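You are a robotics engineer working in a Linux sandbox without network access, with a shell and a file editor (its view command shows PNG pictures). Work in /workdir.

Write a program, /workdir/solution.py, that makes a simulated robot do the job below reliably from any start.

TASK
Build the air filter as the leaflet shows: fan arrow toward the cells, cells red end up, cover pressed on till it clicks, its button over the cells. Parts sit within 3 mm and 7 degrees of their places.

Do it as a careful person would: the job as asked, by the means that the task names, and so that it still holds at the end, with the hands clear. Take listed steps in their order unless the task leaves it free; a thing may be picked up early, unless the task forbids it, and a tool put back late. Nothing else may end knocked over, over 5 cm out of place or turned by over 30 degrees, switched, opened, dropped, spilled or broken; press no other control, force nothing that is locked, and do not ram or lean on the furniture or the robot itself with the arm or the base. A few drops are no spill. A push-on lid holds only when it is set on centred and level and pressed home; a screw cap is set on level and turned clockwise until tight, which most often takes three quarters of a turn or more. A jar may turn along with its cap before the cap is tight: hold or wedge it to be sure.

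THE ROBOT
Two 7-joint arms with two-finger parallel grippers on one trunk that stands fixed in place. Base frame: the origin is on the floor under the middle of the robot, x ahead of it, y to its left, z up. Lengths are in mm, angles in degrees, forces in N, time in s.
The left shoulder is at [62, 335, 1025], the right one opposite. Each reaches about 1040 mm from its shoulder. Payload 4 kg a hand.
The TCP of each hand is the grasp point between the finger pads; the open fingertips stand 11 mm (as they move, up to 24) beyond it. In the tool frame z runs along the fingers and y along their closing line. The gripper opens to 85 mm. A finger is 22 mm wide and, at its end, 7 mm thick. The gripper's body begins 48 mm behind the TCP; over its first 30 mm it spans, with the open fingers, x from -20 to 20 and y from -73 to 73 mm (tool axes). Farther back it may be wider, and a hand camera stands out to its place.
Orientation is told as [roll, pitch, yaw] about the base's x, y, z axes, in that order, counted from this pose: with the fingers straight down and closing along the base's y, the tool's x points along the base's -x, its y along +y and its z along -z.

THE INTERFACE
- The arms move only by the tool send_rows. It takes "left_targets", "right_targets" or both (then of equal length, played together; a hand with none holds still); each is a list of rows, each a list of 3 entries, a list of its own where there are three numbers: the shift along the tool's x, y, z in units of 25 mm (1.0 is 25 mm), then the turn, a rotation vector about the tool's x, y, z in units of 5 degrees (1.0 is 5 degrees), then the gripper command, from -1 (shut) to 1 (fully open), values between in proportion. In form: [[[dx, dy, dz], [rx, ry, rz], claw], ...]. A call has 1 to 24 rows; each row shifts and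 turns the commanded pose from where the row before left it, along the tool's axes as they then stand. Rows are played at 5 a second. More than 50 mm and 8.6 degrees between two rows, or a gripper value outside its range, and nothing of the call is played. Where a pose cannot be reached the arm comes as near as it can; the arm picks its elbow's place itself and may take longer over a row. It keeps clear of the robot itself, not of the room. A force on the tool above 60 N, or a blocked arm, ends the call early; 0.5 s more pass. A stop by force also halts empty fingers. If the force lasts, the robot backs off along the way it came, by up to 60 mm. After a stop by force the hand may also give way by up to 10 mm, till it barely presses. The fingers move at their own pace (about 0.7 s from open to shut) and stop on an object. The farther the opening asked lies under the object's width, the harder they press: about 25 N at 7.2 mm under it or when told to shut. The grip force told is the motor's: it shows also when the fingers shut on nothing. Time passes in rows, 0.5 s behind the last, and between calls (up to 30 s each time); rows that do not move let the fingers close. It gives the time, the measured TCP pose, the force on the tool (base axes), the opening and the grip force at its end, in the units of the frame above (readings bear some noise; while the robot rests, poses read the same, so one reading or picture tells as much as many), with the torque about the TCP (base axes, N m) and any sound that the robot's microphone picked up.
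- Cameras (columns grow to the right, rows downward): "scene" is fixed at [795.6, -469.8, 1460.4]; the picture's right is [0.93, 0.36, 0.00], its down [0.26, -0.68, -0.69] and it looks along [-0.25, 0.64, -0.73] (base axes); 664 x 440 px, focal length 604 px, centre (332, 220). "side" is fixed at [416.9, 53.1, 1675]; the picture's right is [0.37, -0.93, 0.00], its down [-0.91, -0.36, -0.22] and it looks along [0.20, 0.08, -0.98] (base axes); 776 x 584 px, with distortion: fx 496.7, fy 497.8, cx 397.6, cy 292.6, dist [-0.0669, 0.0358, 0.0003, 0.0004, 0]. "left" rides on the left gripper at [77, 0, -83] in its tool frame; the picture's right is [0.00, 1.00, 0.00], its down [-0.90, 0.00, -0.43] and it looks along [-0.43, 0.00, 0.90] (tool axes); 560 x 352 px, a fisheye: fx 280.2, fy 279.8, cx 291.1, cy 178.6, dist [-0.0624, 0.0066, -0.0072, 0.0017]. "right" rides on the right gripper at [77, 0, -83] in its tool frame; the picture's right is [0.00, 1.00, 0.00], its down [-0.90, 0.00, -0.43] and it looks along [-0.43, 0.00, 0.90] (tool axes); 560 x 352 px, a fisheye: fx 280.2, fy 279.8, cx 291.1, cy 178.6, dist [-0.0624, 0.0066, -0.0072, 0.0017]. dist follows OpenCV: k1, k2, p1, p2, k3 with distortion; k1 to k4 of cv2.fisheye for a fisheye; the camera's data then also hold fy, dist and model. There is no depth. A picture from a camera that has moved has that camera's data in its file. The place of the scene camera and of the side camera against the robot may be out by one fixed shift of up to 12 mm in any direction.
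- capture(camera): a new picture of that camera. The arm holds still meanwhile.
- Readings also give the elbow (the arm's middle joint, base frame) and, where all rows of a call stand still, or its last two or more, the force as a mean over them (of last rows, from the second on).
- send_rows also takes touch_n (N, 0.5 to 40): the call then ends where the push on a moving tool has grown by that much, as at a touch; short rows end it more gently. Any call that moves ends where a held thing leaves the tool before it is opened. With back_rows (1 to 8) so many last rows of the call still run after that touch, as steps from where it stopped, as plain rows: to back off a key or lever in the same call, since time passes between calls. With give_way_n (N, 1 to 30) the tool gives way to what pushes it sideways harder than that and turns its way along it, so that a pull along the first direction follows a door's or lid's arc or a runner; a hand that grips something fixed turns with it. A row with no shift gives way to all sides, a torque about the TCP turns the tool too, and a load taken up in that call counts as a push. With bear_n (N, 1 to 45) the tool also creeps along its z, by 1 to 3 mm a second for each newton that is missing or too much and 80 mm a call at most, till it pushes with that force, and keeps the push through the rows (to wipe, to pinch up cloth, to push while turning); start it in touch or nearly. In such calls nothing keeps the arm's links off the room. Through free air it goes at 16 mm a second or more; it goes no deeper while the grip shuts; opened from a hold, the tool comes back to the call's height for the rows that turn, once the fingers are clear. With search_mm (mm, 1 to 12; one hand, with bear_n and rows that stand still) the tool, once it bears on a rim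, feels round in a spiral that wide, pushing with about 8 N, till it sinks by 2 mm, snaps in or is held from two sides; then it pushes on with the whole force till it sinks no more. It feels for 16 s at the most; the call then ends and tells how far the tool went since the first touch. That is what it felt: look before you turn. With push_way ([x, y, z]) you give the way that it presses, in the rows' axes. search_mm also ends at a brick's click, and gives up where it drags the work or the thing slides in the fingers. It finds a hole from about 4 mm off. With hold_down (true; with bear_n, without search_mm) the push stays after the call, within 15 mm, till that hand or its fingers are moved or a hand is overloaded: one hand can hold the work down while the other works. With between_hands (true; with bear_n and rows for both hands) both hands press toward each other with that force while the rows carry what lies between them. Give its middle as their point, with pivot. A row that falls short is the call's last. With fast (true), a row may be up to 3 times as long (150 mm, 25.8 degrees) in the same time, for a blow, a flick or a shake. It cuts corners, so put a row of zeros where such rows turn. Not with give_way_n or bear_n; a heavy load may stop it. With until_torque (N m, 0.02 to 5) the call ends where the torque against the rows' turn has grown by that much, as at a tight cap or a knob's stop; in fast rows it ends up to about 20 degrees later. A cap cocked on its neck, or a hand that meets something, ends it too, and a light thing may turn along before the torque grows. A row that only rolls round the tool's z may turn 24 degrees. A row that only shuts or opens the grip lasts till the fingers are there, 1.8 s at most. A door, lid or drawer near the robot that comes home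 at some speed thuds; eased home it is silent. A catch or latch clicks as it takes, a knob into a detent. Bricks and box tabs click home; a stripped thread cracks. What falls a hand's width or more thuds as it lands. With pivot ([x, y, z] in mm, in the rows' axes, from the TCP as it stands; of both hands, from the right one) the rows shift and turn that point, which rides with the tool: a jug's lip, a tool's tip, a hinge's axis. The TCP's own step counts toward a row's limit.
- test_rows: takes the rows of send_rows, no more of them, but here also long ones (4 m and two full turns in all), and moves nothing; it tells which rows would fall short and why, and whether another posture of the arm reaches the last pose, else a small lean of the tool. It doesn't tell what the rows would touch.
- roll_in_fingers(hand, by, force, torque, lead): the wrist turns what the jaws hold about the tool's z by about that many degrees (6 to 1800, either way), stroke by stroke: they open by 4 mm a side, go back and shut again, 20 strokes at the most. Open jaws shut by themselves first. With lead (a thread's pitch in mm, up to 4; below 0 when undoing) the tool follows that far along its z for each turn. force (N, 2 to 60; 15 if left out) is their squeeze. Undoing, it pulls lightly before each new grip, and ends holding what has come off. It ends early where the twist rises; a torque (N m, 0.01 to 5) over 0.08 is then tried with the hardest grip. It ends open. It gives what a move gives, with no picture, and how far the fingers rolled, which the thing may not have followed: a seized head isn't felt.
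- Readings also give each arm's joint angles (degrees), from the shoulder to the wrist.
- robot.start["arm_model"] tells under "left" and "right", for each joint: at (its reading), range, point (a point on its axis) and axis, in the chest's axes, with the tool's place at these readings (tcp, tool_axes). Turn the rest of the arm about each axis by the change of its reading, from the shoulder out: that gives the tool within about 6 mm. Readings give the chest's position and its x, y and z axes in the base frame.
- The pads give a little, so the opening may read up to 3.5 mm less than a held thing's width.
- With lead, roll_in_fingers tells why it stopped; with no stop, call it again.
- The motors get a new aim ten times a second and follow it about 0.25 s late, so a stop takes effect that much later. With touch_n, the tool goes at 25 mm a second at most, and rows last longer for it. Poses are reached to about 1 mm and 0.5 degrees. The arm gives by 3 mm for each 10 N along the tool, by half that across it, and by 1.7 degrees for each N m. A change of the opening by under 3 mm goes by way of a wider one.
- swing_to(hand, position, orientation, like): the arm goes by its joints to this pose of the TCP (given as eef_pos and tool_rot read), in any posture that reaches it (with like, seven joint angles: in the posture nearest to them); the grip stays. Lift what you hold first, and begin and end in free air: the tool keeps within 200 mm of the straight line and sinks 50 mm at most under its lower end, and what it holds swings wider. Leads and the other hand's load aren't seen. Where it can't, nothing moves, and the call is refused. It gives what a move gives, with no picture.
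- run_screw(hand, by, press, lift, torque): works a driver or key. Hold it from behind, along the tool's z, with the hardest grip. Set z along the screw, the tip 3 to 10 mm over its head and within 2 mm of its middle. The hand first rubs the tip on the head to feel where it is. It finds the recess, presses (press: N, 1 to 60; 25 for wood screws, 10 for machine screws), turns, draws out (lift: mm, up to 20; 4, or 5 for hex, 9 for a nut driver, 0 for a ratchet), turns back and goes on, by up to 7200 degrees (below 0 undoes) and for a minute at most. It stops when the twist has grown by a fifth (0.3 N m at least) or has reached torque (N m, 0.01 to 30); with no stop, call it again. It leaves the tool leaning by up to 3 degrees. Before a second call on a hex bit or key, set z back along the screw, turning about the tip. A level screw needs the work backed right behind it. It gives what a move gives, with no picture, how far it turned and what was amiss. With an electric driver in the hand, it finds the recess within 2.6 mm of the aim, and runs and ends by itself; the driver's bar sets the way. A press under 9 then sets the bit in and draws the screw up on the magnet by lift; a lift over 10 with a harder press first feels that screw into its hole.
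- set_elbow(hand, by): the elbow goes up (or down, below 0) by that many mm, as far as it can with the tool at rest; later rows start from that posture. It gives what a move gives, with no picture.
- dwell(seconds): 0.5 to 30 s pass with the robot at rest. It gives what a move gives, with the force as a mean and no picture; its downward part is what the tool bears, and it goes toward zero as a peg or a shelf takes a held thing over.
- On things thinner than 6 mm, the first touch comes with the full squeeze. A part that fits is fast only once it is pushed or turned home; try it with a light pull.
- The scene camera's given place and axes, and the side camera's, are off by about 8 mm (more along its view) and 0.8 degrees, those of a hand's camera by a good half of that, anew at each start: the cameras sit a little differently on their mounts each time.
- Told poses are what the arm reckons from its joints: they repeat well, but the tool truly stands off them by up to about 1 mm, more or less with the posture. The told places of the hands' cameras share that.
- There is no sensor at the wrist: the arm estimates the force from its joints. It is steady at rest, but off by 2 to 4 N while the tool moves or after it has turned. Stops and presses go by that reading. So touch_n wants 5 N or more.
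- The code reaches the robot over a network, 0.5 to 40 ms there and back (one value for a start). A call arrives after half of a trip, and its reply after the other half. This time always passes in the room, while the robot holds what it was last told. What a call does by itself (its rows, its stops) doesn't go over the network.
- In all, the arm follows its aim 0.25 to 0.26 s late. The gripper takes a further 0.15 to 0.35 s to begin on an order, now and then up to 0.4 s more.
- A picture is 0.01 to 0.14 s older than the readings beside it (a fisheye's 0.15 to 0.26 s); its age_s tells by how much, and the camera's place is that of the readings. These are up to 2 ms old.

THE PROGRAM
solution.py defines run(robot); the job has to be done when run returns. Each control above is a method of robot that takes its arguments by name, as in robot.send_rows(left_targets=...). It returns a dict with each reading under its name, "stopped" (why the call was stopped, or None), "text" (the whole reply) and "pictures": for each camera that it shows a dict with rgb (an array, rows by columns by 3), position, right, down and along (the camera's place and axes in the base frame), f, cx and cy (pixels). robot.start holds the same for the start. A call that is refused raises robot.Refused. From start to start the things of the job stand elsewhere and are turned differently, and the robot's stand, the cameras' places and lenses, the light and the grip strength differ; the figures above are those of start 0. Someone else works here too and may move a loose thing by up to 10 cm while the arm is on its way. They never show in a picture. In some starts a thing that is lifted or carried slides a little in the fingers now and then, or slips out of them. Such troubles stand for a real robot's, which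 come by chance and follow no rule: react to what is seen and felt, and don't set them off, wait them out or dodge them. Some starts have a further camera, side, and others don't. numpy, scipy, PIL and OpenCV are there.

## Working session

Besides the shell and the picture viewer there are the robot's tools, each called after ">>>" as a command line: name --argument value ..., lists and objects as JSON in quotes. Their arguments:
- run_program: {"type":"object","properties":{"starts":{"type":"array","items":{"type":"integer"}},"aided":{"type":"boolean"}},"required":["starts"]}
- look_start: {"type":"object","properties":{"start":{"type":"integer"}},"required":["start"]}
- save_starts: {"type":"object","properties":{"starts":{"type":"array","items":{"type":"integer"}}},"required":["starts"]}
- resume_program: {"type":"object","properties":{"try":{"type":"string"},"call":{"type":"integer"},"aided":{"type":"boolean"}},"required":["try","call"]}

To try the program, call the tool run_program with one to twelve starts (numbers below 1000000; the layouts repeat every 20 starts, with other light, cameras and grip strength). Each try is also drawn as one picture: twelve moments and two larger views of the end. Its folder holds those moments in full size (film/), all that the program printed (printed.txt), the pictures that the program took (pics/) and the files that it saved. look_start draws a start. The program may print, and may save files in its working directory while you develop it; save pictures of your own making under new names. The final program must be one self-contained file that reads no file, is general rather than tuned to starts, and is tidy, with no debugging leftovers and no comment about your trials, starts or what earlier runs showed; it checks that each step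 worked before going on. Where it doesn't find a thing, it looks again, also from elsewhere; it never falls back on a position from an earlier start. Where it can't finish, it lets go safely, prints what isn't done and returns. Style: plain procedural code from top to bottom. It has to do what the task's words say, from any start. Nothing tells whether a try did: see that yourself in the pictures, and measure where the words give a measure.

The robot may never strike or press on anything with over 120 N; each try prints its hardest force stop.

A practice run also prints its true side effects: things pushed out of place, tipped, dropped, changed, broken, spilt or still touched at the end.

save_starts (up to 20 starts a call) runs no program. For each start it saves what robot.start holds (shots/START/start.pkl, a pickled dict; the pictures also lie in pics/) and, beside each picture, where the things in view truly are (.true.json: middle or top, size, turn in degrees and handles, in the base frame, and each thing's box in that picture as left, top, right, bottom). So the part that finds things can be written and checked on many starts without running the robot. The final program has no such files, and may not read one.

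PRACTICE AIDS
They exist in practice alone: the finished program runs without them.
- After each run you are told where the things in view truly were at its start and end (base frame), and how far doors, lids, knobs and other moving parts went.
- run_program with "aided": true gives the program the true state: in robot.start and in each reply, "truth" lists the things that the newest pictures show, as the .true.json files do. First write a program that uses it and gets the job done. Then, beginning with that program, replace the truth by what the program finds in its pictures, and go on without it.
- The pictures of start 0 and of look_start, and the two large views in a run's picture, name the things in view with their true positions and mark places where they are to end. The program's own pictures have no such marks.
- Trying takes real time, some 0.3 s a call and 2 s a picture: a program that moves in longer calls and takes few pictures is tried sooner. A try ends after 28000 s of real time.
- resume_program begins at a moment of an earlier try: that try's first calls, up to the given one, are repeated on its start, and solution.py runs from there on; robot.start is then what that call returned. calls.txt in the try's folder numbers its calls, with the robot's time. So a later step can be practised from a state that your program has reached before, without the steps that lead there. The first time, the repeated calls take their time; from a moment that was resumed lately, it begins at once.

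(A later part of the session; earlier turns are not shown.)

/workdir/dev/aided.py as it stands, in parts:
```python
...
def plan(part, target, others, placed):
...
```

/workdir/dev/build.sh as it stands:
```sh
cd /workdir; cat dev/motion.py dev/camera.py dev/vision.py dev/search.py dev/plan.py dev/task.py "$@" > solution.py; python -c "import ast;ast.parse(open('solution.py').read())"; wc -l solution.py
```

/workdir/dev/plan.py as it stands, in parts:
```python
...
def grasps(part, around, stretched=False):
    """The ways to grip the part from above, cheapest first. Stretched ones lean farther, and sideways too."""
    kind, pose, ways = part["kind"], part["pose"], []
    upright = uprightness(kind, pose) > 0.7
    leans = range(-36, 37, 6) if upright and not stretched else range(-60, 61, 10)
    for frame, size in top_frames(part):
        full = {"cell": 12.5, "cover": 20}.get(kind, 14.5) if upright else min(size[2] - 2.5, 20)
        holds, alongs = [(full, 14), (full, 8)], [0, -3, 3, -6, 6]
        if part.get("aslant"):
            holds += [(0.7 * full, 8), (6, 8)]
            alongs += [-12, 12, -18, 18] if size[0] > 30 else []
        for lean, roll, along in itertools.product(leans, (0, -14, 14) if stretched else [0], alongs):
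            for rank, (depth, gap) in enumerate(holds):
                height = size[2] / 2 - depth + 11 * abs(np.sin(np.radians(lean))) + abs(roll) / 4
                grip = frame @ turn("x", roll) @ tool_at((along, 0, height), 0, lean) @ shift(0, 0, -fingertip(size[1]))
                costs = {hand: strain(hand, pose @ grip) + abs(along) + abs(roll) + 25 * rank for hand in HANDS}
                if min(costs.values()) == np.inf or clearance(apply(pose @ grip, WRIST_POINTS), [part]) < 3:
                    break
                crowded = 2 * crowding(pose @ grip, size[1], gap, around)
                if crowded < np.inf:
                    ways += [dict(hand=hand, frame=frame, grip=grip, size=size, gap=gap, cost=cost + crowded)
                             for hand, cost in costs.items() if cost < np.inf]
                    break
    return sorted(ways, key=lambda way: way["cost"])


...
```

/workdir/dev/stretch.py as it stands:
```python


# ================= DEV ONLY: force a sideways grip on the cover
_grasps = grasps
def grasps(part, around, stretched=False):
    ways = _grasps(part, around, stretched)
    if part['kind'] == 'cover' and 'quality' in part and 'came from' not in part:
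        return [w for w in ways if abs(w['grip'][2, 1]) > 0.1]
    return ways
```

>>> run_program --starts '[75,60,41,42]' --aided true

```text
start 75: the program ran to its end; ended at 520 s after 257 calls; force stops 0; side effects: none; picture: runs/016_start75/film.png
truly, at the start (base frame, mm): filter housing middle [704.0, 163.0, 743.0], turned -7.0 degrees; dust filter middle [707.0, -3.0, 750.0], turned 114.0 degrees; carbon block middle [615.0, -42.0, 750.0], turned -67.0 degrees; carbon block middle [548.0, 195.0, 750.0], turned -158.0 degrees; filter fan middle [752.0, -89.0, 750.0], turned 165.0 degrees; battery cell middle [698.0, 69.0, 748.0], turned -7.0 degrees; battery cell middle [721.0, -153.0, 748.0], turned 110.0 degrees; filter cover middle [864.0, 33.0, 745.0], turned 171.0 degrees; yellow cloth middle [625.0, -372.0, 747.0], its own corners [[591.0, -337.0, 731.0], [604.0, -429.0, 731.0], [673.0, -438.0, 731.0], [693.0, -266.0, 731.0]], 27% lying open; green tray middle [840.0, -315.0, 742.0], turned -90.0 degrees
truly, at the end (base frame, mm): filter housing middle [706.0, 163.0, 743.0], turned -7.0 degrees; dust filter middle [650.0, 170.0, 754.0], turned 173.0 degrees; carbon block middle [670.0, 167.0, 754.0], turned -7.0 degrees; carbon block middle [694.0, 164.0, 754.0], turned 173.0 degrees; filter fan middle [715.0, 162.0, 754.0], turned -7.0 degrees; battery cell middle [736.0, 159.0, 752.0], turned 88.0 degrees; battery cell middle [759.0, 156.0, 752.0], turned 147.0 degrees; filter cover middle [706.0, 163.0, 764.0], turned -7.0 degrees; yellow cloth middle [625.0, -372.0, 747.0], its own corners [[591.0, -337.0, 731.0], [604.0, -429.0, 731.0], [673.0, -438.0, 731.0], [693.0, -266.0, 731.0]], 27% lying open
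225 plan fan ('right', ('tip', 0), 10, 6)
391 plan cover ('left', ('tip', 0), 86, 33)
410 LOST [ 164. -103.]
410 pick cover False 65.9 0.1
426 RELOCATE cover True 0.79 [865.18  35.33 745.35] [0. 0. 1.]  err [1.2 0.3 0.4] tilt 0
426 plan cover ('left', ('tip', 0), 62, 30)
The air filter is built.

start 60: the program ran to its end; ended at 480 s after 243 calls; force stops 0; side effects: none; picture: runs/016_start60/film.png
truly, at the start (base frame, mm): filter housing middle [629.0, -50.0, 743.0], turned 87.0 degrees; dust filter middle [495.0, 34.0, 750.0], turned -68.0 degrees; carbon block middle [471.0, 149.0, 750.0], turned 122.0 degrees; carbon block middle [740.0, 211.0, 750.0], turned 177.0 degrees; filter fan middle [670.0, 233.0, 750.0], turned 97.0 degrees; battery cell middle [609.0, 80.0, 748.0], turned 91.0 degrees; battery cell middle [750.0, -74.0, 748.0], turned -125.0 degrees; filter cover middle [781.0, 93.0, 745.0], turned -133.0 degrees; yellow cloth middle [846.0, -246.0, 747.0], its own corners [[797.0, -245.0, 731.0], [872.0, -301.0, 731.0], [927.0, -258.0, 731.0], [819.0, -123.0, 731.0]], 27% lying open; air filter leaflet middle [854.0, 303.0, 863.0], turned -45.0 degrees
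truly, at the end (base frame, mm): filter housing middle [629.0, -50.0, 743.0], turned 87.0 degrees; dust filter middle [626.0, -106.0, 754.0], turned 87.0 degrees; carbon block middle [627.0, -86.0, 754.0], turned -93.0 degrees; carbon block middle [629.0, -62.0, 754.0], turned 87.0 degrees; filter fan middle [630.0, -41.0, 754.0], turned 86.0 degrees; battery cell middle [631.0, -20.0, 752.0], turned -86.0 degrees; battery cell middle [632.0, 3.0, 752.0], turned -69.0 degrees; filter cover middle [629.0, -50.0, 764.0], turned 87.0 degrees
379 plan cover ('left', ('tip', 0), 32, 14)
406 LOST [ 153. -141.]
406 pick cover False 65.6 0.1
423 RELOCATE cover True 0.87 [780.18  92.41 745.75] [0. 0. 1.]  err [ 0.2 -0.6  0.7] tilt 0
The air filter is built.

start 41: the program ran to its end; ended at 482 s after 228 calls; force stops 0; side effects: none; picture: runs/016_start41/film.png
truly, at the start (base frame, mm): filter housing middle [525.0, 183.0, 743.0], turned 114.0 degrees; dust filter middle [578.0, -112.0, 750.0], turned 170.0 degrees; carbon block middle [710.0, 121.0, 750.0], turned -124.0 degrees; carbon block middle [382.0, 144.0, 750.0], turned -125.0 degrees; filter fan middle [749.0, -66.0, 750.0], turned 57.0 degrees; battery cell middle [562.0, 39.0, 748.0], turned -12.0 degrees; battery cell middle [681.0, -131.0, 748.0], turned -119.0 degrees; filter cover middle [440.0, 23.0, 745.0], turned 132.0 degrees; air filter leaflet middle [820.0, 282.0, 863.0], turned -36.0 degrees; yellow cloth middle [811.0, -281.0, 747.0], its own corners [[762.0, -280.0, 731.0], [836.0, -336.0, 731.0], [891.0, -294.0, 731.0], [784.0, -158.0, 731.0]], 27% lying open
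truly, at the end (base frame, mm): filter housing middle [529.0, 181.0, 743.0], turned 116.0 degrees; dust filter middle [554.0, 131.0, 754.0], turned 116.0 degrees; carbon block middle [545.0, 148.0, 754.0], turned 116.0 degrees; carbon block middle [535.0, 170.0, 754.0], turned -64.0 degrees; filter fan middle [526.0, 189.0, 754.0], turned 116.0 degrees; battery cell middle [516.0, 208.0, 752.0], turned -145.0 degrees; battery cell middle [506.0, 228.0, 752.0], turned -106.0 degrees; filter cover middle [529.0, 181.0, 764.0], turned 116.0 degrees
395 plan cover ('left', ('tip', 0), 32, 14)
419 LOST [-103.  155.]
419 pick cover False 66.1 0.0
434 RELOCATE cover True 0.84 [439.07  22.18 746.1 ] [0. 0. 1.]  err [0.1 0.2 1.1] tilt 0
The air filter is built.

start 42: the program ran to its end; ended at 484 s after 249 calls; force stops 0; side effects: none; picture: runs/016_start42/film.png
truly, at the start (base frame, mm): filter housing middle [623.0, -60.0, 743.0], turned 141.0 degrees; dust filter middle [385.0, -33.0, 750.0], turned -127.0 degrees; carbon block middle [671.0, 7.0, 750.0], turned -169.0 degrees; carbon block middle [612.0, 181.0, 750.0], turned 143.0 degrees; filter fan middle [432.0, 47.0, 750.0], turned -43.0 degrees; battery cell middle [544.0, -99.0, 748.0], turned 8.0 degrees; battery cell middle [677.0, -183.0, 748.0], turned -40.0 degrees; filter cover middle [563.0, 74.0, 745.0], turned 31.0 degrees; yellow cloth middle [775.0, -317.0, 747.0], its own corners [[727.0, -315.0, 731.0], [801.0, -371.0, 731.0], [856.0, -329.0, 731.0], [749.0, -194.0, 731.0]], 27% lying open; air filter leaflet middle [791.0, 251.0, 863.0], turned -47.0 degrees
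truly, at the end (base frame, mm): filter housing middle [622.0, -59.0, 743.0], turned 141.0 degrees; dust filter middle [666.0, -94.0, 754.0], turned 141.0 degrees; carbon block middle [650.0, -82.0, 754.0], turned 141.0 degrees; carbon block middle [632.0, -67.0, 754.0], turned 141.0 degrees; filter fan middle [615.0, -53.0, 754.0], turned 141.0 degrees; battery cell middle [580.0, -25.0, 752.0], turned -82.0 degrees; battery cell middle [598.0, -39.0, 752.0], turned -34.0 degrees; filter cover middle [622.0, -59.0, 764.0], turned 141.0 degrees
383 plan cover ('left', ('tip', 0), 33, 14)
407 LOST [136. -68.]
407 pick cover False 65.9 0.1
424 RELOCATE cover True 0.88 [561.93  76.16 745.61] [0. 0. 1.]  err [-0.1  1.2  0.6] tilt 0
The air filter is built.
```

```bash
cd /workdir; python - <<'E'
s=open('/workdir/dev/plan.py').read()
s=s.replace('''                    ways += [dict(hand=hand, frame=frame, grip=grip, size=size, gap=gap, cost=cost + crowded)
                             for hand, cost in costs.items() if cost < np.inf]''','''                    way = dict(frame=frame, grip=grip, size=size + (0, abs(roll) / 5, 0), gap=gap)
                    ways += [dict(way, hand=hand, cost=cost + crowded) for hand, cost in costs.items() if cost < np.inf]''')
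open('/workdir/dev/plan.py','w').write(s)
E
sh dev/build.sh dev/debug.py dev/stretch.py
```

```text
1331 solution.py
```

>>> run_program --starts '[75,46,48]' --aided true

```text
start 75: the program ran to its end; ended at 497 s after 242 calls; force stops 0; side effects: none; picture: runs/017_start75/film.png
truly, at the start (base frame, mm): filter housing middle [704.0, 163.0, 743.0], turned -7.0 degrees; dust filter middle [707.0, -3.0, 750.0], turned 114.0 degrees; carbon block middle [615.0, -42.0, 750.0], turned -67.0 degrees; carbon block middle [548.0, 195.0, 750.0], turned -158.0 degrees; filter fan middle [752.0, -89.0, 750.0], turned 165.0 degrees; battery cell middle [698.0, 69.0, 748.0], turned -7.0 degrees; battery cell middle [721.0, -153.0, 748.0], turned 110.0 degrees; filter cover middle [864.0, 33.0, 745.0], turned 171.0 degrees; yellow cloth middle [625.0, -372.0, 747.0], its own corners [[591.0, -337.0, 731.0], [604.0, -429.0, 731.0], [673.0, -438.0, 731.0], [693.0, -266.0, 731.0]], 27% lying open; green tray middle [840.0, -315.0, 742.0], turned -90.0 degrees
truly, at the end (base frame, mm): filter housing middle [708.0, 162.0, 743.0], turned -6.0 degrees; dust filter middle [653.0, 168.0, 754.0], turned 174.0 degrees; carbon block middle [673.0, 166.0, 754.0], turned -6.0 degrees; carbon block middle [696.0, 163.0, 754.0], turned 174.0 degrees; filter fan middle [717.0, 161.0, 754.0], turned -6.0 degrees; battery cell middle [738.0, 159.0, 752.0], turned -97.0 degrees; battery cell middle [761.0, 156.0, 752.0], turned 147.0 degrees; filter cover middle [708.0, 162.0, 764.0], turned -6.0 degrees; yellow cloth middle [625.0, -372.0, 747.0], its own corners [[591.0, -337.0, 731.0], [604.0, -429.0, 731.0], [673.0, -438.0, 731.0], [693.0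, -266.0, 731.0]], 27% lying open
247 plan fan ('right', ('tip', 0), 10, 6)
411 plan cover ('left', ('tip', 0), 86, 33)
413 pick cover False 84.8 0.1
413 plan cover ('left', ('tip', 0), 43, 17)
418 pick cover False 84.8 0.2
418 plan cover ('left', ('tip', 0), 41, 17)
The air filter is built.

start 46: the program ran to its end; ended at 447 s after 218 calls; force stops 0; side effects: none; picture: runs/017_start46/film.png
truly, at the start (base frame, mm): filter housing middle [655.0, -34.0, 743.0], turned -143.0 degrees; dust filter middle [416.0, -89.0, 750.0], turned -167.0 degrees; carbon block middle [665.0, 160.0, 750.0], turned -11.0 degrees; carbon block middle [618.0, 73.0, 750.0], turned 146.0 degrees; filter fan middle [588.0, 9.0, 750.0], turned -32.0 degrees; battery cell middle [478.0, -79.0, 748.0], turned -121.0 degrees; battery cell middle [629.0, -228.0, 748.0], turned 40.0 degrees; filter cover middle [483.0, 131.0, 745.0], turned 98.0 degrees; yellow cloth middle [775.0, -317.0, 747.0], its own corners [[727.0, -315.0, 731.0], [801.0, -371.0, 731.0], [856.0, -329.0, 731.0], [749.0, -194.0, 731.0]], 27% lying open
truly, at the end (base frame, mm): filter housing middle [656.0, -34.0, 743.0], turned -142.0 degrees; dust filter middle [700.0, 1.0, 754.0], turned -142.0 degrees; carbon block middle [685.0, -12.0, 754.0], turned -142.0 degrees; carbon block middle [666.0, -26.0, 754.0], turned -142.0 degrees; filter fan middle [649.0, -39.0, 754.0], turned -142.0 degrees; battery cell middle [614.0, -67.0, 752.0], turned -149.0 degrees; battery cell middle [632.0, -52.0, 752.0], turned 138.0 degrees; filter cover middle [656.0, -34.0, 764.0], turned -142.0 degrees
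361 plan cover ('left', ('tip', 0), 31, 14)
The air filter is built.

start 48: the program ran to its end; ended at 484 s after 238 calls; force stops 0; side effects: none; picture: runs/017_start48/film.png
truly, at the start (base frame, mm): filter housing middle [683.0, 53.0, 743.0], turned 38.0 degrees; dust filter middle [399.0, 22.0, 750.0], turned 155.0 degrees; carbon block middle [346.0, 73.0, 750.0], turned -158.0 degrees; carbon block middle [588.0, -7.0, 750.0], turned 44.0 degrees; filter fan middle [591.0, 132.0, 750.0], turned -165.0 degrees; battery cell middle [538.0, 32.0, 748.0], turned -112.0 degrees; battery cell middle [687.0, -46.0, 748.0], turned 17.0 degrees; filter cover middle [482.0, 126.0, 745.0], turned 51.0 degrees; air filter leaflet middle [822.0, 290.0, 863.0], turned -51.0 degrees; yellow cloth middle [811.0, -281.0, 747.0], its own corners [[762.0, -280.0, 731.0], [836.0, -336.0, 731.0], [891.0, -294.0, 731.0], [784.0, -158.0, 731.0]], 27% lying open
truly, at the end (base frame, mm): filter housing middle [682.0, 49.0, 743.0], turned 37.0 degrees; dust filter middle [637.0, 15.0, 754.0], turned 37.0 degrees; carbon block middle [653.0, 27.0, 754.0], turned 36.0 degrees; carbon block middle [672.0, 41.0, 754.0], turned -142.0 degrees; filter fan middle [689.0, 54.0, 754.0], turned 37.0 degrees; battery cell middle [706.0, 67.0, 752.0], turned 125.0 degrees; battery cell middle [725.0, 80.0, 752.0], turned 93.0 degrees; filter cover middle [682.0, 49.0, 764.0], turned 37.0 degrees
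415 plan cover ('left', ('tip', 0), 31, 14)
The air filter is built.
```

```bash
cd /workdir; for k in "dust filter" "carbon block" fan cell cover housing; do echo -n "$k: "; grep -h "confirm $k True" runs/01[4-7]*/notes.txt | sed "s/.*True //" | awk '{print $1}' | sort -n | head -6 | tr '\n' ' '; echo; done; grep -h " stock " runs/01[5-7]*/notes.txt | python -c "
import sys,re
d={}
for l in sys.stdin:
    for k,q in re.findall(r\"\('(\w+)', ([\d.]+)\)\",l): d.setdefault(k,[]).append(float(q))
print({k:sorted(v)[:3] for k,v in d.items()})"; sh dev/build.sh; awk 'length>125' solution.py | wc -l; python -m pyflakes solution.py 2>&1 | head -3; python -m black --version 2>&1 | head -1; python -m ruff --version 2>&1 | head -1
```

```text
dust filter: 0.61 0.62 0.62 0.62 0.63 0.63 
carbon block: 0.53 0.67 0.72 0.72 0.74 0.74 
fan: 0.51 0.56 0.57 0.59 0.61 0.61 
cell: 0.41 0.48 0.49 0.5 0.52 0.52 
cover: 0.63 0.64 0.64 0.64 0.64 0.65 
housing: 0.41 0.41 0.41 0.42 0.42 0.43 
{'hou': [0.54, 0.56, 0.56], 'cov': [0.33, 0.56, 0.63], 'car': [0.49, 0.52, 0.65], 'fan': [0.35, 0.43, 0.44], 'cel': [0.33, 0.44, 0.56], 'dus': [0.53, 0.69, 0.7]}
1260 solution.py
19
python3.13: No module named pyflakes
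python3.13: No module named black
python3.13: No module named ruff
```

```bash
cd /workdir && ls dev runs | head -120 && cat dev/build.sh && wc -l dev/motion.py dev/camera.py dev/vision.py dev/search.py dev/plan.py dev/task.py
```

```text
dev:
aided.py
base.py
build.sh
cal0.npy
calib0.py
cam.py
camera.py
camera_mat.py
collect.py
colours.pkl
debug.py
drop.py
inhand.pkl
layouts.py
motion.py
motion_old.py
off.py
plan.py
search.py
shape.py
sheet.py
stretch.py
t1.py
t10.py
t11.py
t12.py
t13.py
t14.py
t15.py
t16.py
t17.py
t18.py
t19.py
t2.py
t20.py
t21.py
t22.py
t23.py
t24.py
t25.py
t26.py
t27.py
t28.py
t29.py
t3.py
t30.py
t31.py
t32.py
t33.py
t34.py
t35.py
t36.py
t37.py
t38.py
t39.py
t4.py
t40.py
t41.py
t42.py
t43.py
t44.py
t5.py
t6.py
t7.py
t8.py
t9.py
task.py
vision.py
vision_old.py
xsec.py

runs:
002_start0
003_start0
004_start0
005_start1
005_start12
005_start13
005_start16
005_start3
005_start6
007_start22
007_start24
007_start25
007_start27
007_start28
007_start29
007_start30
007_start31
007_start34
007_start35
007_start37
007_start39
008_start0
009_start1
010_start0
010_start1
010_start12
010_start13
010_start3
010_start6
011_start10
011_start11
011_start14
011_start15
011_start17
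011_start18
011_start2
011_start4
011_start5
011_start7
011_start8
011_start9
012_start1
012_start11
012_start2
012_start5
012_start7
012_start8
cd /workdir; cat dev/motion.py dev/camera.py dev/vision.py dev/search.py dev/plan.py dev/task.py "$@" > solution.py; python -c "import ast;ast.parse(open('solution.py').read())"; wc -l solution.py
  226 dev/motion.py
  112 dev/camera.py
  336 dev/vision.py
  182 dev/search.py
  141 dev/plan.py
  263 dev/task.py
 1260 total
```

```bash
cd /workdir && cat dev/motion.py dev/camera.py
```

```text
"""Builds the air filter: finds the parts with the hand cameras, sets them into the housing and presses the cover on.

Poses are 4 x 4 matrices in the base frame (mm). A part's frame lies in its middle, with z up when it stands
upright and x toward the cells' end of the filter.
"""
import itertools

import cv2
import numpy as np
from numpy.linalg import inv, norm
from scipy.spatial.transform import Rotation

HANDS = ("left", "right")
SIZE = {"housing": (139, 54, 26), "dust filter": (12, 40, 40), "carbon block": (20, 40, 40),
        "fan": (15, 40, 40), "cell": (18, 18, 37), "cover": (139, 54, 31)}
STEPS = [("dust filter", (-56.6, 0, 11)), ("carbon block", (-36.5, 0, 11)), ("carbon block", (-12.9, 0, 11)),
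         ("fan", (8.6, 0, 11)), ("cell", (30.2, 0, 9.3)), ("cell", (53.0, 0, 9.3)), ("cover", (0, 0, 20.7))]
UPPER_ARM, FOREARM, HAND_LENGTH, REACH = 420.8, 314.4, 309.5, 724.0
LIFT = 62.0
S = {}  # what the program knows of the robot and the table


# ---------------------------------------------------------------- geometry

def turn(axis, degrees):
    T = np.eye(4)
    T[:3, :3] = Rotation.from_euler(axis, degrees, degrees=True).as_matrix()
    return T


def shift(x, y, z):
    T = np.eye(4)
    T[:3, 3] = x, y, z
    return T


def raised(T, height):
    return shift(0, 0, height) @ T


def apply(T, points):
    return np.asarray(points, float) @ T[:3, :3].T + T[:3, 3]


def rotation_vector(T):
    return Rotation.from_matrix(T[:3, :3]).as_rotvec(degrees=True)


def nudge(v):
    T = shift(*v[:3])
    T[:3, :3] = Rotation.from_rotvec(v[3:6], degrees=True).as_matrix()
    return T


def heading(T):
    return np.degrees(np.arctan2(-T[0, 1], T[1, 1]))


def slant(T):
    """Degrees between the pose's z axis and the vertical line."""
    return np.degrees(np.arccos(min(1, abs(T[2, 2]))))


def differ(A, B):
    """Whether two poses lie farther apart than two sightings of one thing do."""
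    return norm(A[:3, 3] - B[:3, 3]) > 8 or norm(rotation_vector(inv(A) @ B)) > 8


def wrap(degrees):
    return (degrees + 180) % 360 - 180


def tool_at(position, yaw, lean=0.0):
    return shift(*position) @ turn("z", yaw) @ turn("y", lean + 180)


def box_grid(low, high, count=5):
    return np.array(list(itertools.product(*np.linspace(low, high, count).T)))


def corners(kind, count=2):
    half = np.array(SIZE[kind]) / 2
    return box_grid(-half, half, count)


def top_of(part):
    return apply(part["pose"], corners(part["kind"]))[:, 2].max()


# ---------------------------------------------------------------- moving the arms

def tool(hand):
    """The hand's pose; its offset makes both arms agree on the table's height."""
    told = shift(*S["readings"][hand + "_eef_pos"]) @ turn("xyz", S["readings"][hand + "_tool_rot"]) @ turn("y", 180)
    return raised(told, S["offset"][hand])


def opening(hand):
    return S["readings"][hand + "_width"]


def fingertip(width):
    """How far the fingertips stand beyond the TCP at that opening."""
    return np.interp(width, [19, 41, 56, 70, 85], [24.2, 22.7, 20.2, 16.5, 11.2])


def posture(hand, T):
    """Shoulder-to-wrist distance, wrist bend and wrist twist (0 to 360) with the elbow on top."""
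    arm = T[:3, 3] - HAND_LENGTH * T[:3, 2] - S["shoulder"][hand]
    reach = norm(arm)
    along = arm / reach
    up = np.array([0, 0, 1.0]) - along * along[2]
    cosine = min(1, max(-1, (reach ** 2 + FOREARM ** 2 - UPPER_ARM ** 2) / (2 * reach * FOREARM)))
    x, y, z = (cosine * along - np.sqrt(1 - cosine ** 2) * up / norm(up)) @ T[:3, :3]
    return reach, np.degrees(np.arctan2(np.hypot(x, y), z)), np.degrees(np.arctan2(y, -x)) % 360


def in_reach(hand, T, slack=0.0):
    reach, bend, twist = posture(hand, T)
    return 270 < reach < REACH + slack and 18 - slack < bend < 110 + slack / 2 and abs(twist - 180) < 164 + slack


def pulled_in(hand, T, reach=REACH):
    """The pose moved level toward the shoulder as far as it takes to reach it."""
    arm = T[:3, 3] - HAND_LENGTH * T[:3, 2] - S["shoulder"][hand]
    level = norm(arm[:2])
    excess = max(0.0, level - np.sqrt(reach ** 2 - arm[2] ** 2))
    return shift(*(-excess * arm[:2] / level), 0) @ T


def bearing(hand, position):
    return np.degrees(np.arctan2(*(position - S["shoulder"][hand])[1::-1]))


def facing(hand, position, twist, lean=0.0):
    """A tool pose at that position, with about that wrist twist."""
    return tool_at(position, bearing(hand, position) - twist, lean)


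def between(A, B, swing, step):
    """Poses from A to B that turn by swing degrees about the vertical."""
    rest = rotation_vector(inv(A) @ turn("z", -swing) @ B)
    way = B[:3, 3] - A[:3, 3]
    count = int(max(1, np.ceil(norm(way) / step), np.ceil((abs(swing) + norm(rest)) / 8)))
    poses = []
    for t in np.arange(1, count + 1) / count:
        T = turn("z", swing * t) @ A @ nudge(np.r_[0, 0, 0, rest * t])
        T[:3, 3] = A[:3, 3] + way * t
        poses.append(T)
    return poses


def play(hand, poses, **options):
    """Sends the hand through the poses; False if it was stopped on the way."""
    for first in range(0, len(poses), 24):
        rows = []
        for T in poses[first:first + 24]:
            step = inv(S["aim"][hand]) @ T
            rows.append([(step[:3, 3] / 25).round(5).tolist(), (rotation_vector(step) / 5).round(5).tolist(), S["claw"][hand]])
            S["aim"][hand] = T
        reply = S["robot"].send_rows(**{hand + "_targets": rows}, **options)
        S["readings"].update(reply)
        S["clicked"] |= any("heard" in line and ("snap" in line or "click" in line) for line in reply["text"].splitlines())
        if reply["stopped"] or "out of reach" in reply["text"]:
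            S["aim"][hand] = tool(hand)
            return False
    return True


def move(hand, T, step=20.0, rest=0, **options):
    A = S["aim"][hand]
    return play(hand, between(A, T, wrap(heading(T) - heading(A)), step) + [T] * rest, **options)


def travel(hand, T, step=35.0):
    """Moves through free air, turning the way round that the wrist allows, and comes to rest."""
    A = S["aim"][hand]
    twist = 180 + S["readings"][hand + "_joint angles"][6] * (1 if hand == "left" else -1)
    swing = twist - posture(hand, T)[2] + bearing(hand, T[:3, 3]) - bearing(hand, A[:3, 3])
    swing += wrap(heading(T) - heading(A) - swing)
    if abs(swing) < 40:
        poses = between(A, T, swing, step)
    else:
        B, C = (pulled_in(hand, tool_at(P[:3, 3] + (0, 0, min(slant(P), 30)), heading(P)), REACH - 25) for P in (A, T))
        poses = between(A, B, 0, step) + between(B, C, swing, step) + between(C, T, 0, step)
    arrived = play(hand, poses + [T] * 3)
    S["aim"][hand] = tool(hand)
    return arrived


def set_opening(hand, width):
    S["claw"][hand] = float(np.clip(width / 42.5 - 1, -1, 1))
    play(hand, [S["aim"][hand]])


def settle(hand, T, points):
    """Corrects the aim until those points of the tool stand where they would with the tool at T."""
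    for _ in range(6):
        if norm((apply(T, points) - apply(tool(hand), points))[:, :2], axis=1).max() < 0.4:
            break
        miss = inv(tool(hand)) @ T
        move(hand, S["aim"][hand] @ nudge(0.8 * np.r_[miss[:3, 3], rotation_vector(miss)]), rest=1)


def press(hand, newtons, rows, **options):
    """Bears straight down with that force."""
    play(hand, [S["aim"][hand]] * rows, bear_n=newtons, push_way=(-tool(hand)[2, :3]).tolist(), **options)
    S["aim"][hand] = tool(hand)


def rise(hand, height):
    """Lifts the hand straight up to that height of its TCP, if it is lower."""
    T = S["aim"][hand]
    return T[2, 3] >= height or move(hand, pulled_in(hand, raised(T, height - T[2, 3]), REACH + 5), step=12, rest=3)


def park(hand):
    spot = S["shoulder"][hand] * (1, 1.2, 1) + (330, 0, -15)
    if norm(spot - S["aim"][hand][:3, 3]) > 20:
        travel(hand, facing(hand, spot, np.clip(posture(hand, S["aim"][hand])[2], 40, 320)))


def free_hand(hand):
    """Opens the hand and takes the other one out of its way."""
    park(HANDS[hand == "left"])
    S["claw"][hand] = 1.0


# ---------------------------------------------------------------- the hand cameras

HUES = {"teal": (180, 18, 0.16), "blue": (128, 16, 0.17), "red": (-6, 15, 0.2), "green": (-118, 18, 0.22),
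        "orange": (-42, 9, 0.3)}  # middle, half width, least strength
FINGER_OUTLINE = [((-11, 43, -24), (-11, 43, 9)), ((-9, 43, 11), (8, 43, 11)), ((9.3, 44, 10), (9.3, 48.5, 10)),
                  ((9.3, 44, 10), (9.3, 48.5, 10)), ((11, 49.5, 6), (11, 49.5, 1))]


def camera(view):
    return view["told"] @ S["mount"][view["hand"]]


def project(view, points):
    x, y, z = np.moveaxis(apply(inv(camera(view)), points), -1, 0)
    k = list(view["dist"]) + [0] * 5
    if view["fisheye"]:
        radius = np.hypot(x, y) + 1e-9
        t = np.minimum(np.arctan2(radius, z), 1.35)
        scale = t * np.polyval([k[3], k[2], k[1], k[0], 1], t * t) / radius
    else:
        z = np.maximum(z, 0.6 * np.hypot(x, y) + 1e-9)
        scale = np.polyval([k[4], k[1], k[0], 1], (x * x + y * y) / (z * z)) / z
    return (np.stack([x * scale, y * scale], -1) * view["focal"] + view["centre"]).astype(np.float32)


def sample(image, pixels):
    """Values of the image at an array of pixel positions; zero outside of it."""
    flat = pixels.reshape(-1, 2)
    grid = np.resize(flat, (len(flat) // 256 + 1, 256, 2))
    values = cv2.remap(image, grid, None, cv2.INTER_LINEAR).reshape(-1, *image.shape[2:])
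    return values[:len(flat)].reshape(pixels.shape[:-1] + image.shape[2:])


def ramp(x, zero, one):
    return np.clip((x - zero) / (one - zero), 0, 1)


def peak_offset(before, at, after):
    return 0.5 * (before - after) / np.minimum(before - 2 * at + after, -1e-9)


def blank(view, clear, points):
    cv2.fillConvexPoly(clear, np.int32(np.round(cv2.convexHull(project(view, points)))), 0)


def mask_gripper(view):
    """Marks the pixels that show the room, and neither the fingers nor the rim of the lens."""
    clear = np.zeros(view["image"].shape[:2], np.uint8)
    cv2.circle(clear, np.int32(view["centre"]).tolist(), int(view["focal"][0] * (0.98 if view["fisheye"] else 3)), 1, -1)
    tip, half = fingertip(view["opening"]), view["opening"] / 2
    for side, (low, high) in itertools.product((-1, 1), (((-11, half, tip - 38), (11, half + 7, tip)),
                                                         ((-8, half, tip - 50), (8, half + 14, tip - 5)),
                                                         ((-14, half + 4, -75), (15, half + 34, tip - 38)),
                                                         ((-19, 0, -85), (19, 72, -52)))):
        blank(view, clear, apply(view["tool"], box_grid(low, high) * (1, side, 1)))
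    view["clear"] = np.float32(cv2.erode(clear, np.ones((7, 7)), borderValue=0))


def without(view, part):
    """The view with a held part blanked out."""
    clear = view["clear"].copy()
    blank(view, clear, apply(part["pose"], 1.06 * corners(part["kind"], 5)))
    return dict(view, clear=clear)


def colour_maps(image):
    """For each pixel, how well it matches each colour of the parts."""
    logs = np.log(image + 20)
    chroma = logs[..., 0] - logs[..., 1] + 1j * (logs[..., 2] - logs[..., 1])
    hue, strength, light = np.angle(chroma, deg=True), np.abs(chroma), image.mean(2)
    light = light / np.clip(np.median(light[light > 45]), 100, 160)
    maps = {name: ramp(strength, least, least + 0.08) * ramp(np.abs(wrap(hue - middle)), width + 10, width)
            for name, (middle, width, least) in HUES.items()}
    maps["black"] = ramp(light, 0.8, 0.6) * ramp(strength, 0.22, 0.14)
    maps["white"] = ramp(light, 0.6, 1.1) * ramp(strength, 0.34, 0.26)
    return {name: np.float32(values) for name, values in maps.items()}


def new_view(picture, hand, pose, width):
    told = raised(shift(*picture["position"]), S["offset"][hand])
    told[:3, :3] = Rotation.from_matrix(np.array([picture[k] for k in ("right", "down", "along")]).T).as_matrix()
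    image = cv2.GaussianBlur(np.float32(picture["rgb"]), (0, 0), 0.7)
    view = dict(hand=hand, told=told, tool=pose, opening=width, image=image, colours=colour_maps(image),
                focal=(picture["f"], picture.get("fy", picture["f"])), centre=(picture["cx"], picture["cy"]),
                dist=picture.get("dist", ()), fisheye=picture.get("model") == "fisheye")
    mask_gripper(view)
    return view


def look(hand):
    return new_view(S["robot"].capture(camera=hand)["pictures"][hand], hand, tool(hand), opening(hand))


def calibrate_on_fingers(views):
    """Shifts the camera on its mount until the open fingers' outline lies on their dark shapes."""
    view = views[0]
    light = np.log(np.max([other["image"].mean(2) for other in views], 0) + 20)
    edges = np.vstack([line(a, b, 1.5) for a, b in FINGER_OUTLINE])[:, :6]
    edges = np.vstack([edges, edges * (1, -1, 1, -1, 1, -1)])
    points, best = apply(view["tool"], edges[:, :3]), np.zeros(3)
    along = project(view, apply(view["tool"], edges[:, :3] + edges[:, 3:])) - project(view, points)
    outward = np.float32(along[:, ::-1] * (1, -1) / norm(along, axis=1)[:, None])
    for span, step, gap in ((18, 1.5, 3), (2, 0.4, 1.5), (0.4, 0.1, 1)):
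        tries = best + box_grid([-span] * 3, [span] * 3, int(2 * span / step) + 1)
        pixels = project(view, points - (tries @ camera(view)[:3, :3].T)[:, None])
        contrast = sample(light, pixels + gap * outward) - sample(light, pixels - gap * outward)
        best = tries[np.argmax(np.tanh(2 * contrast).mean(1))]
    S["mount"][view["hand"]] = S["mount"][view["hand"]] @ shift(*best)
    for view in views:
        mask_gripper(view)
```

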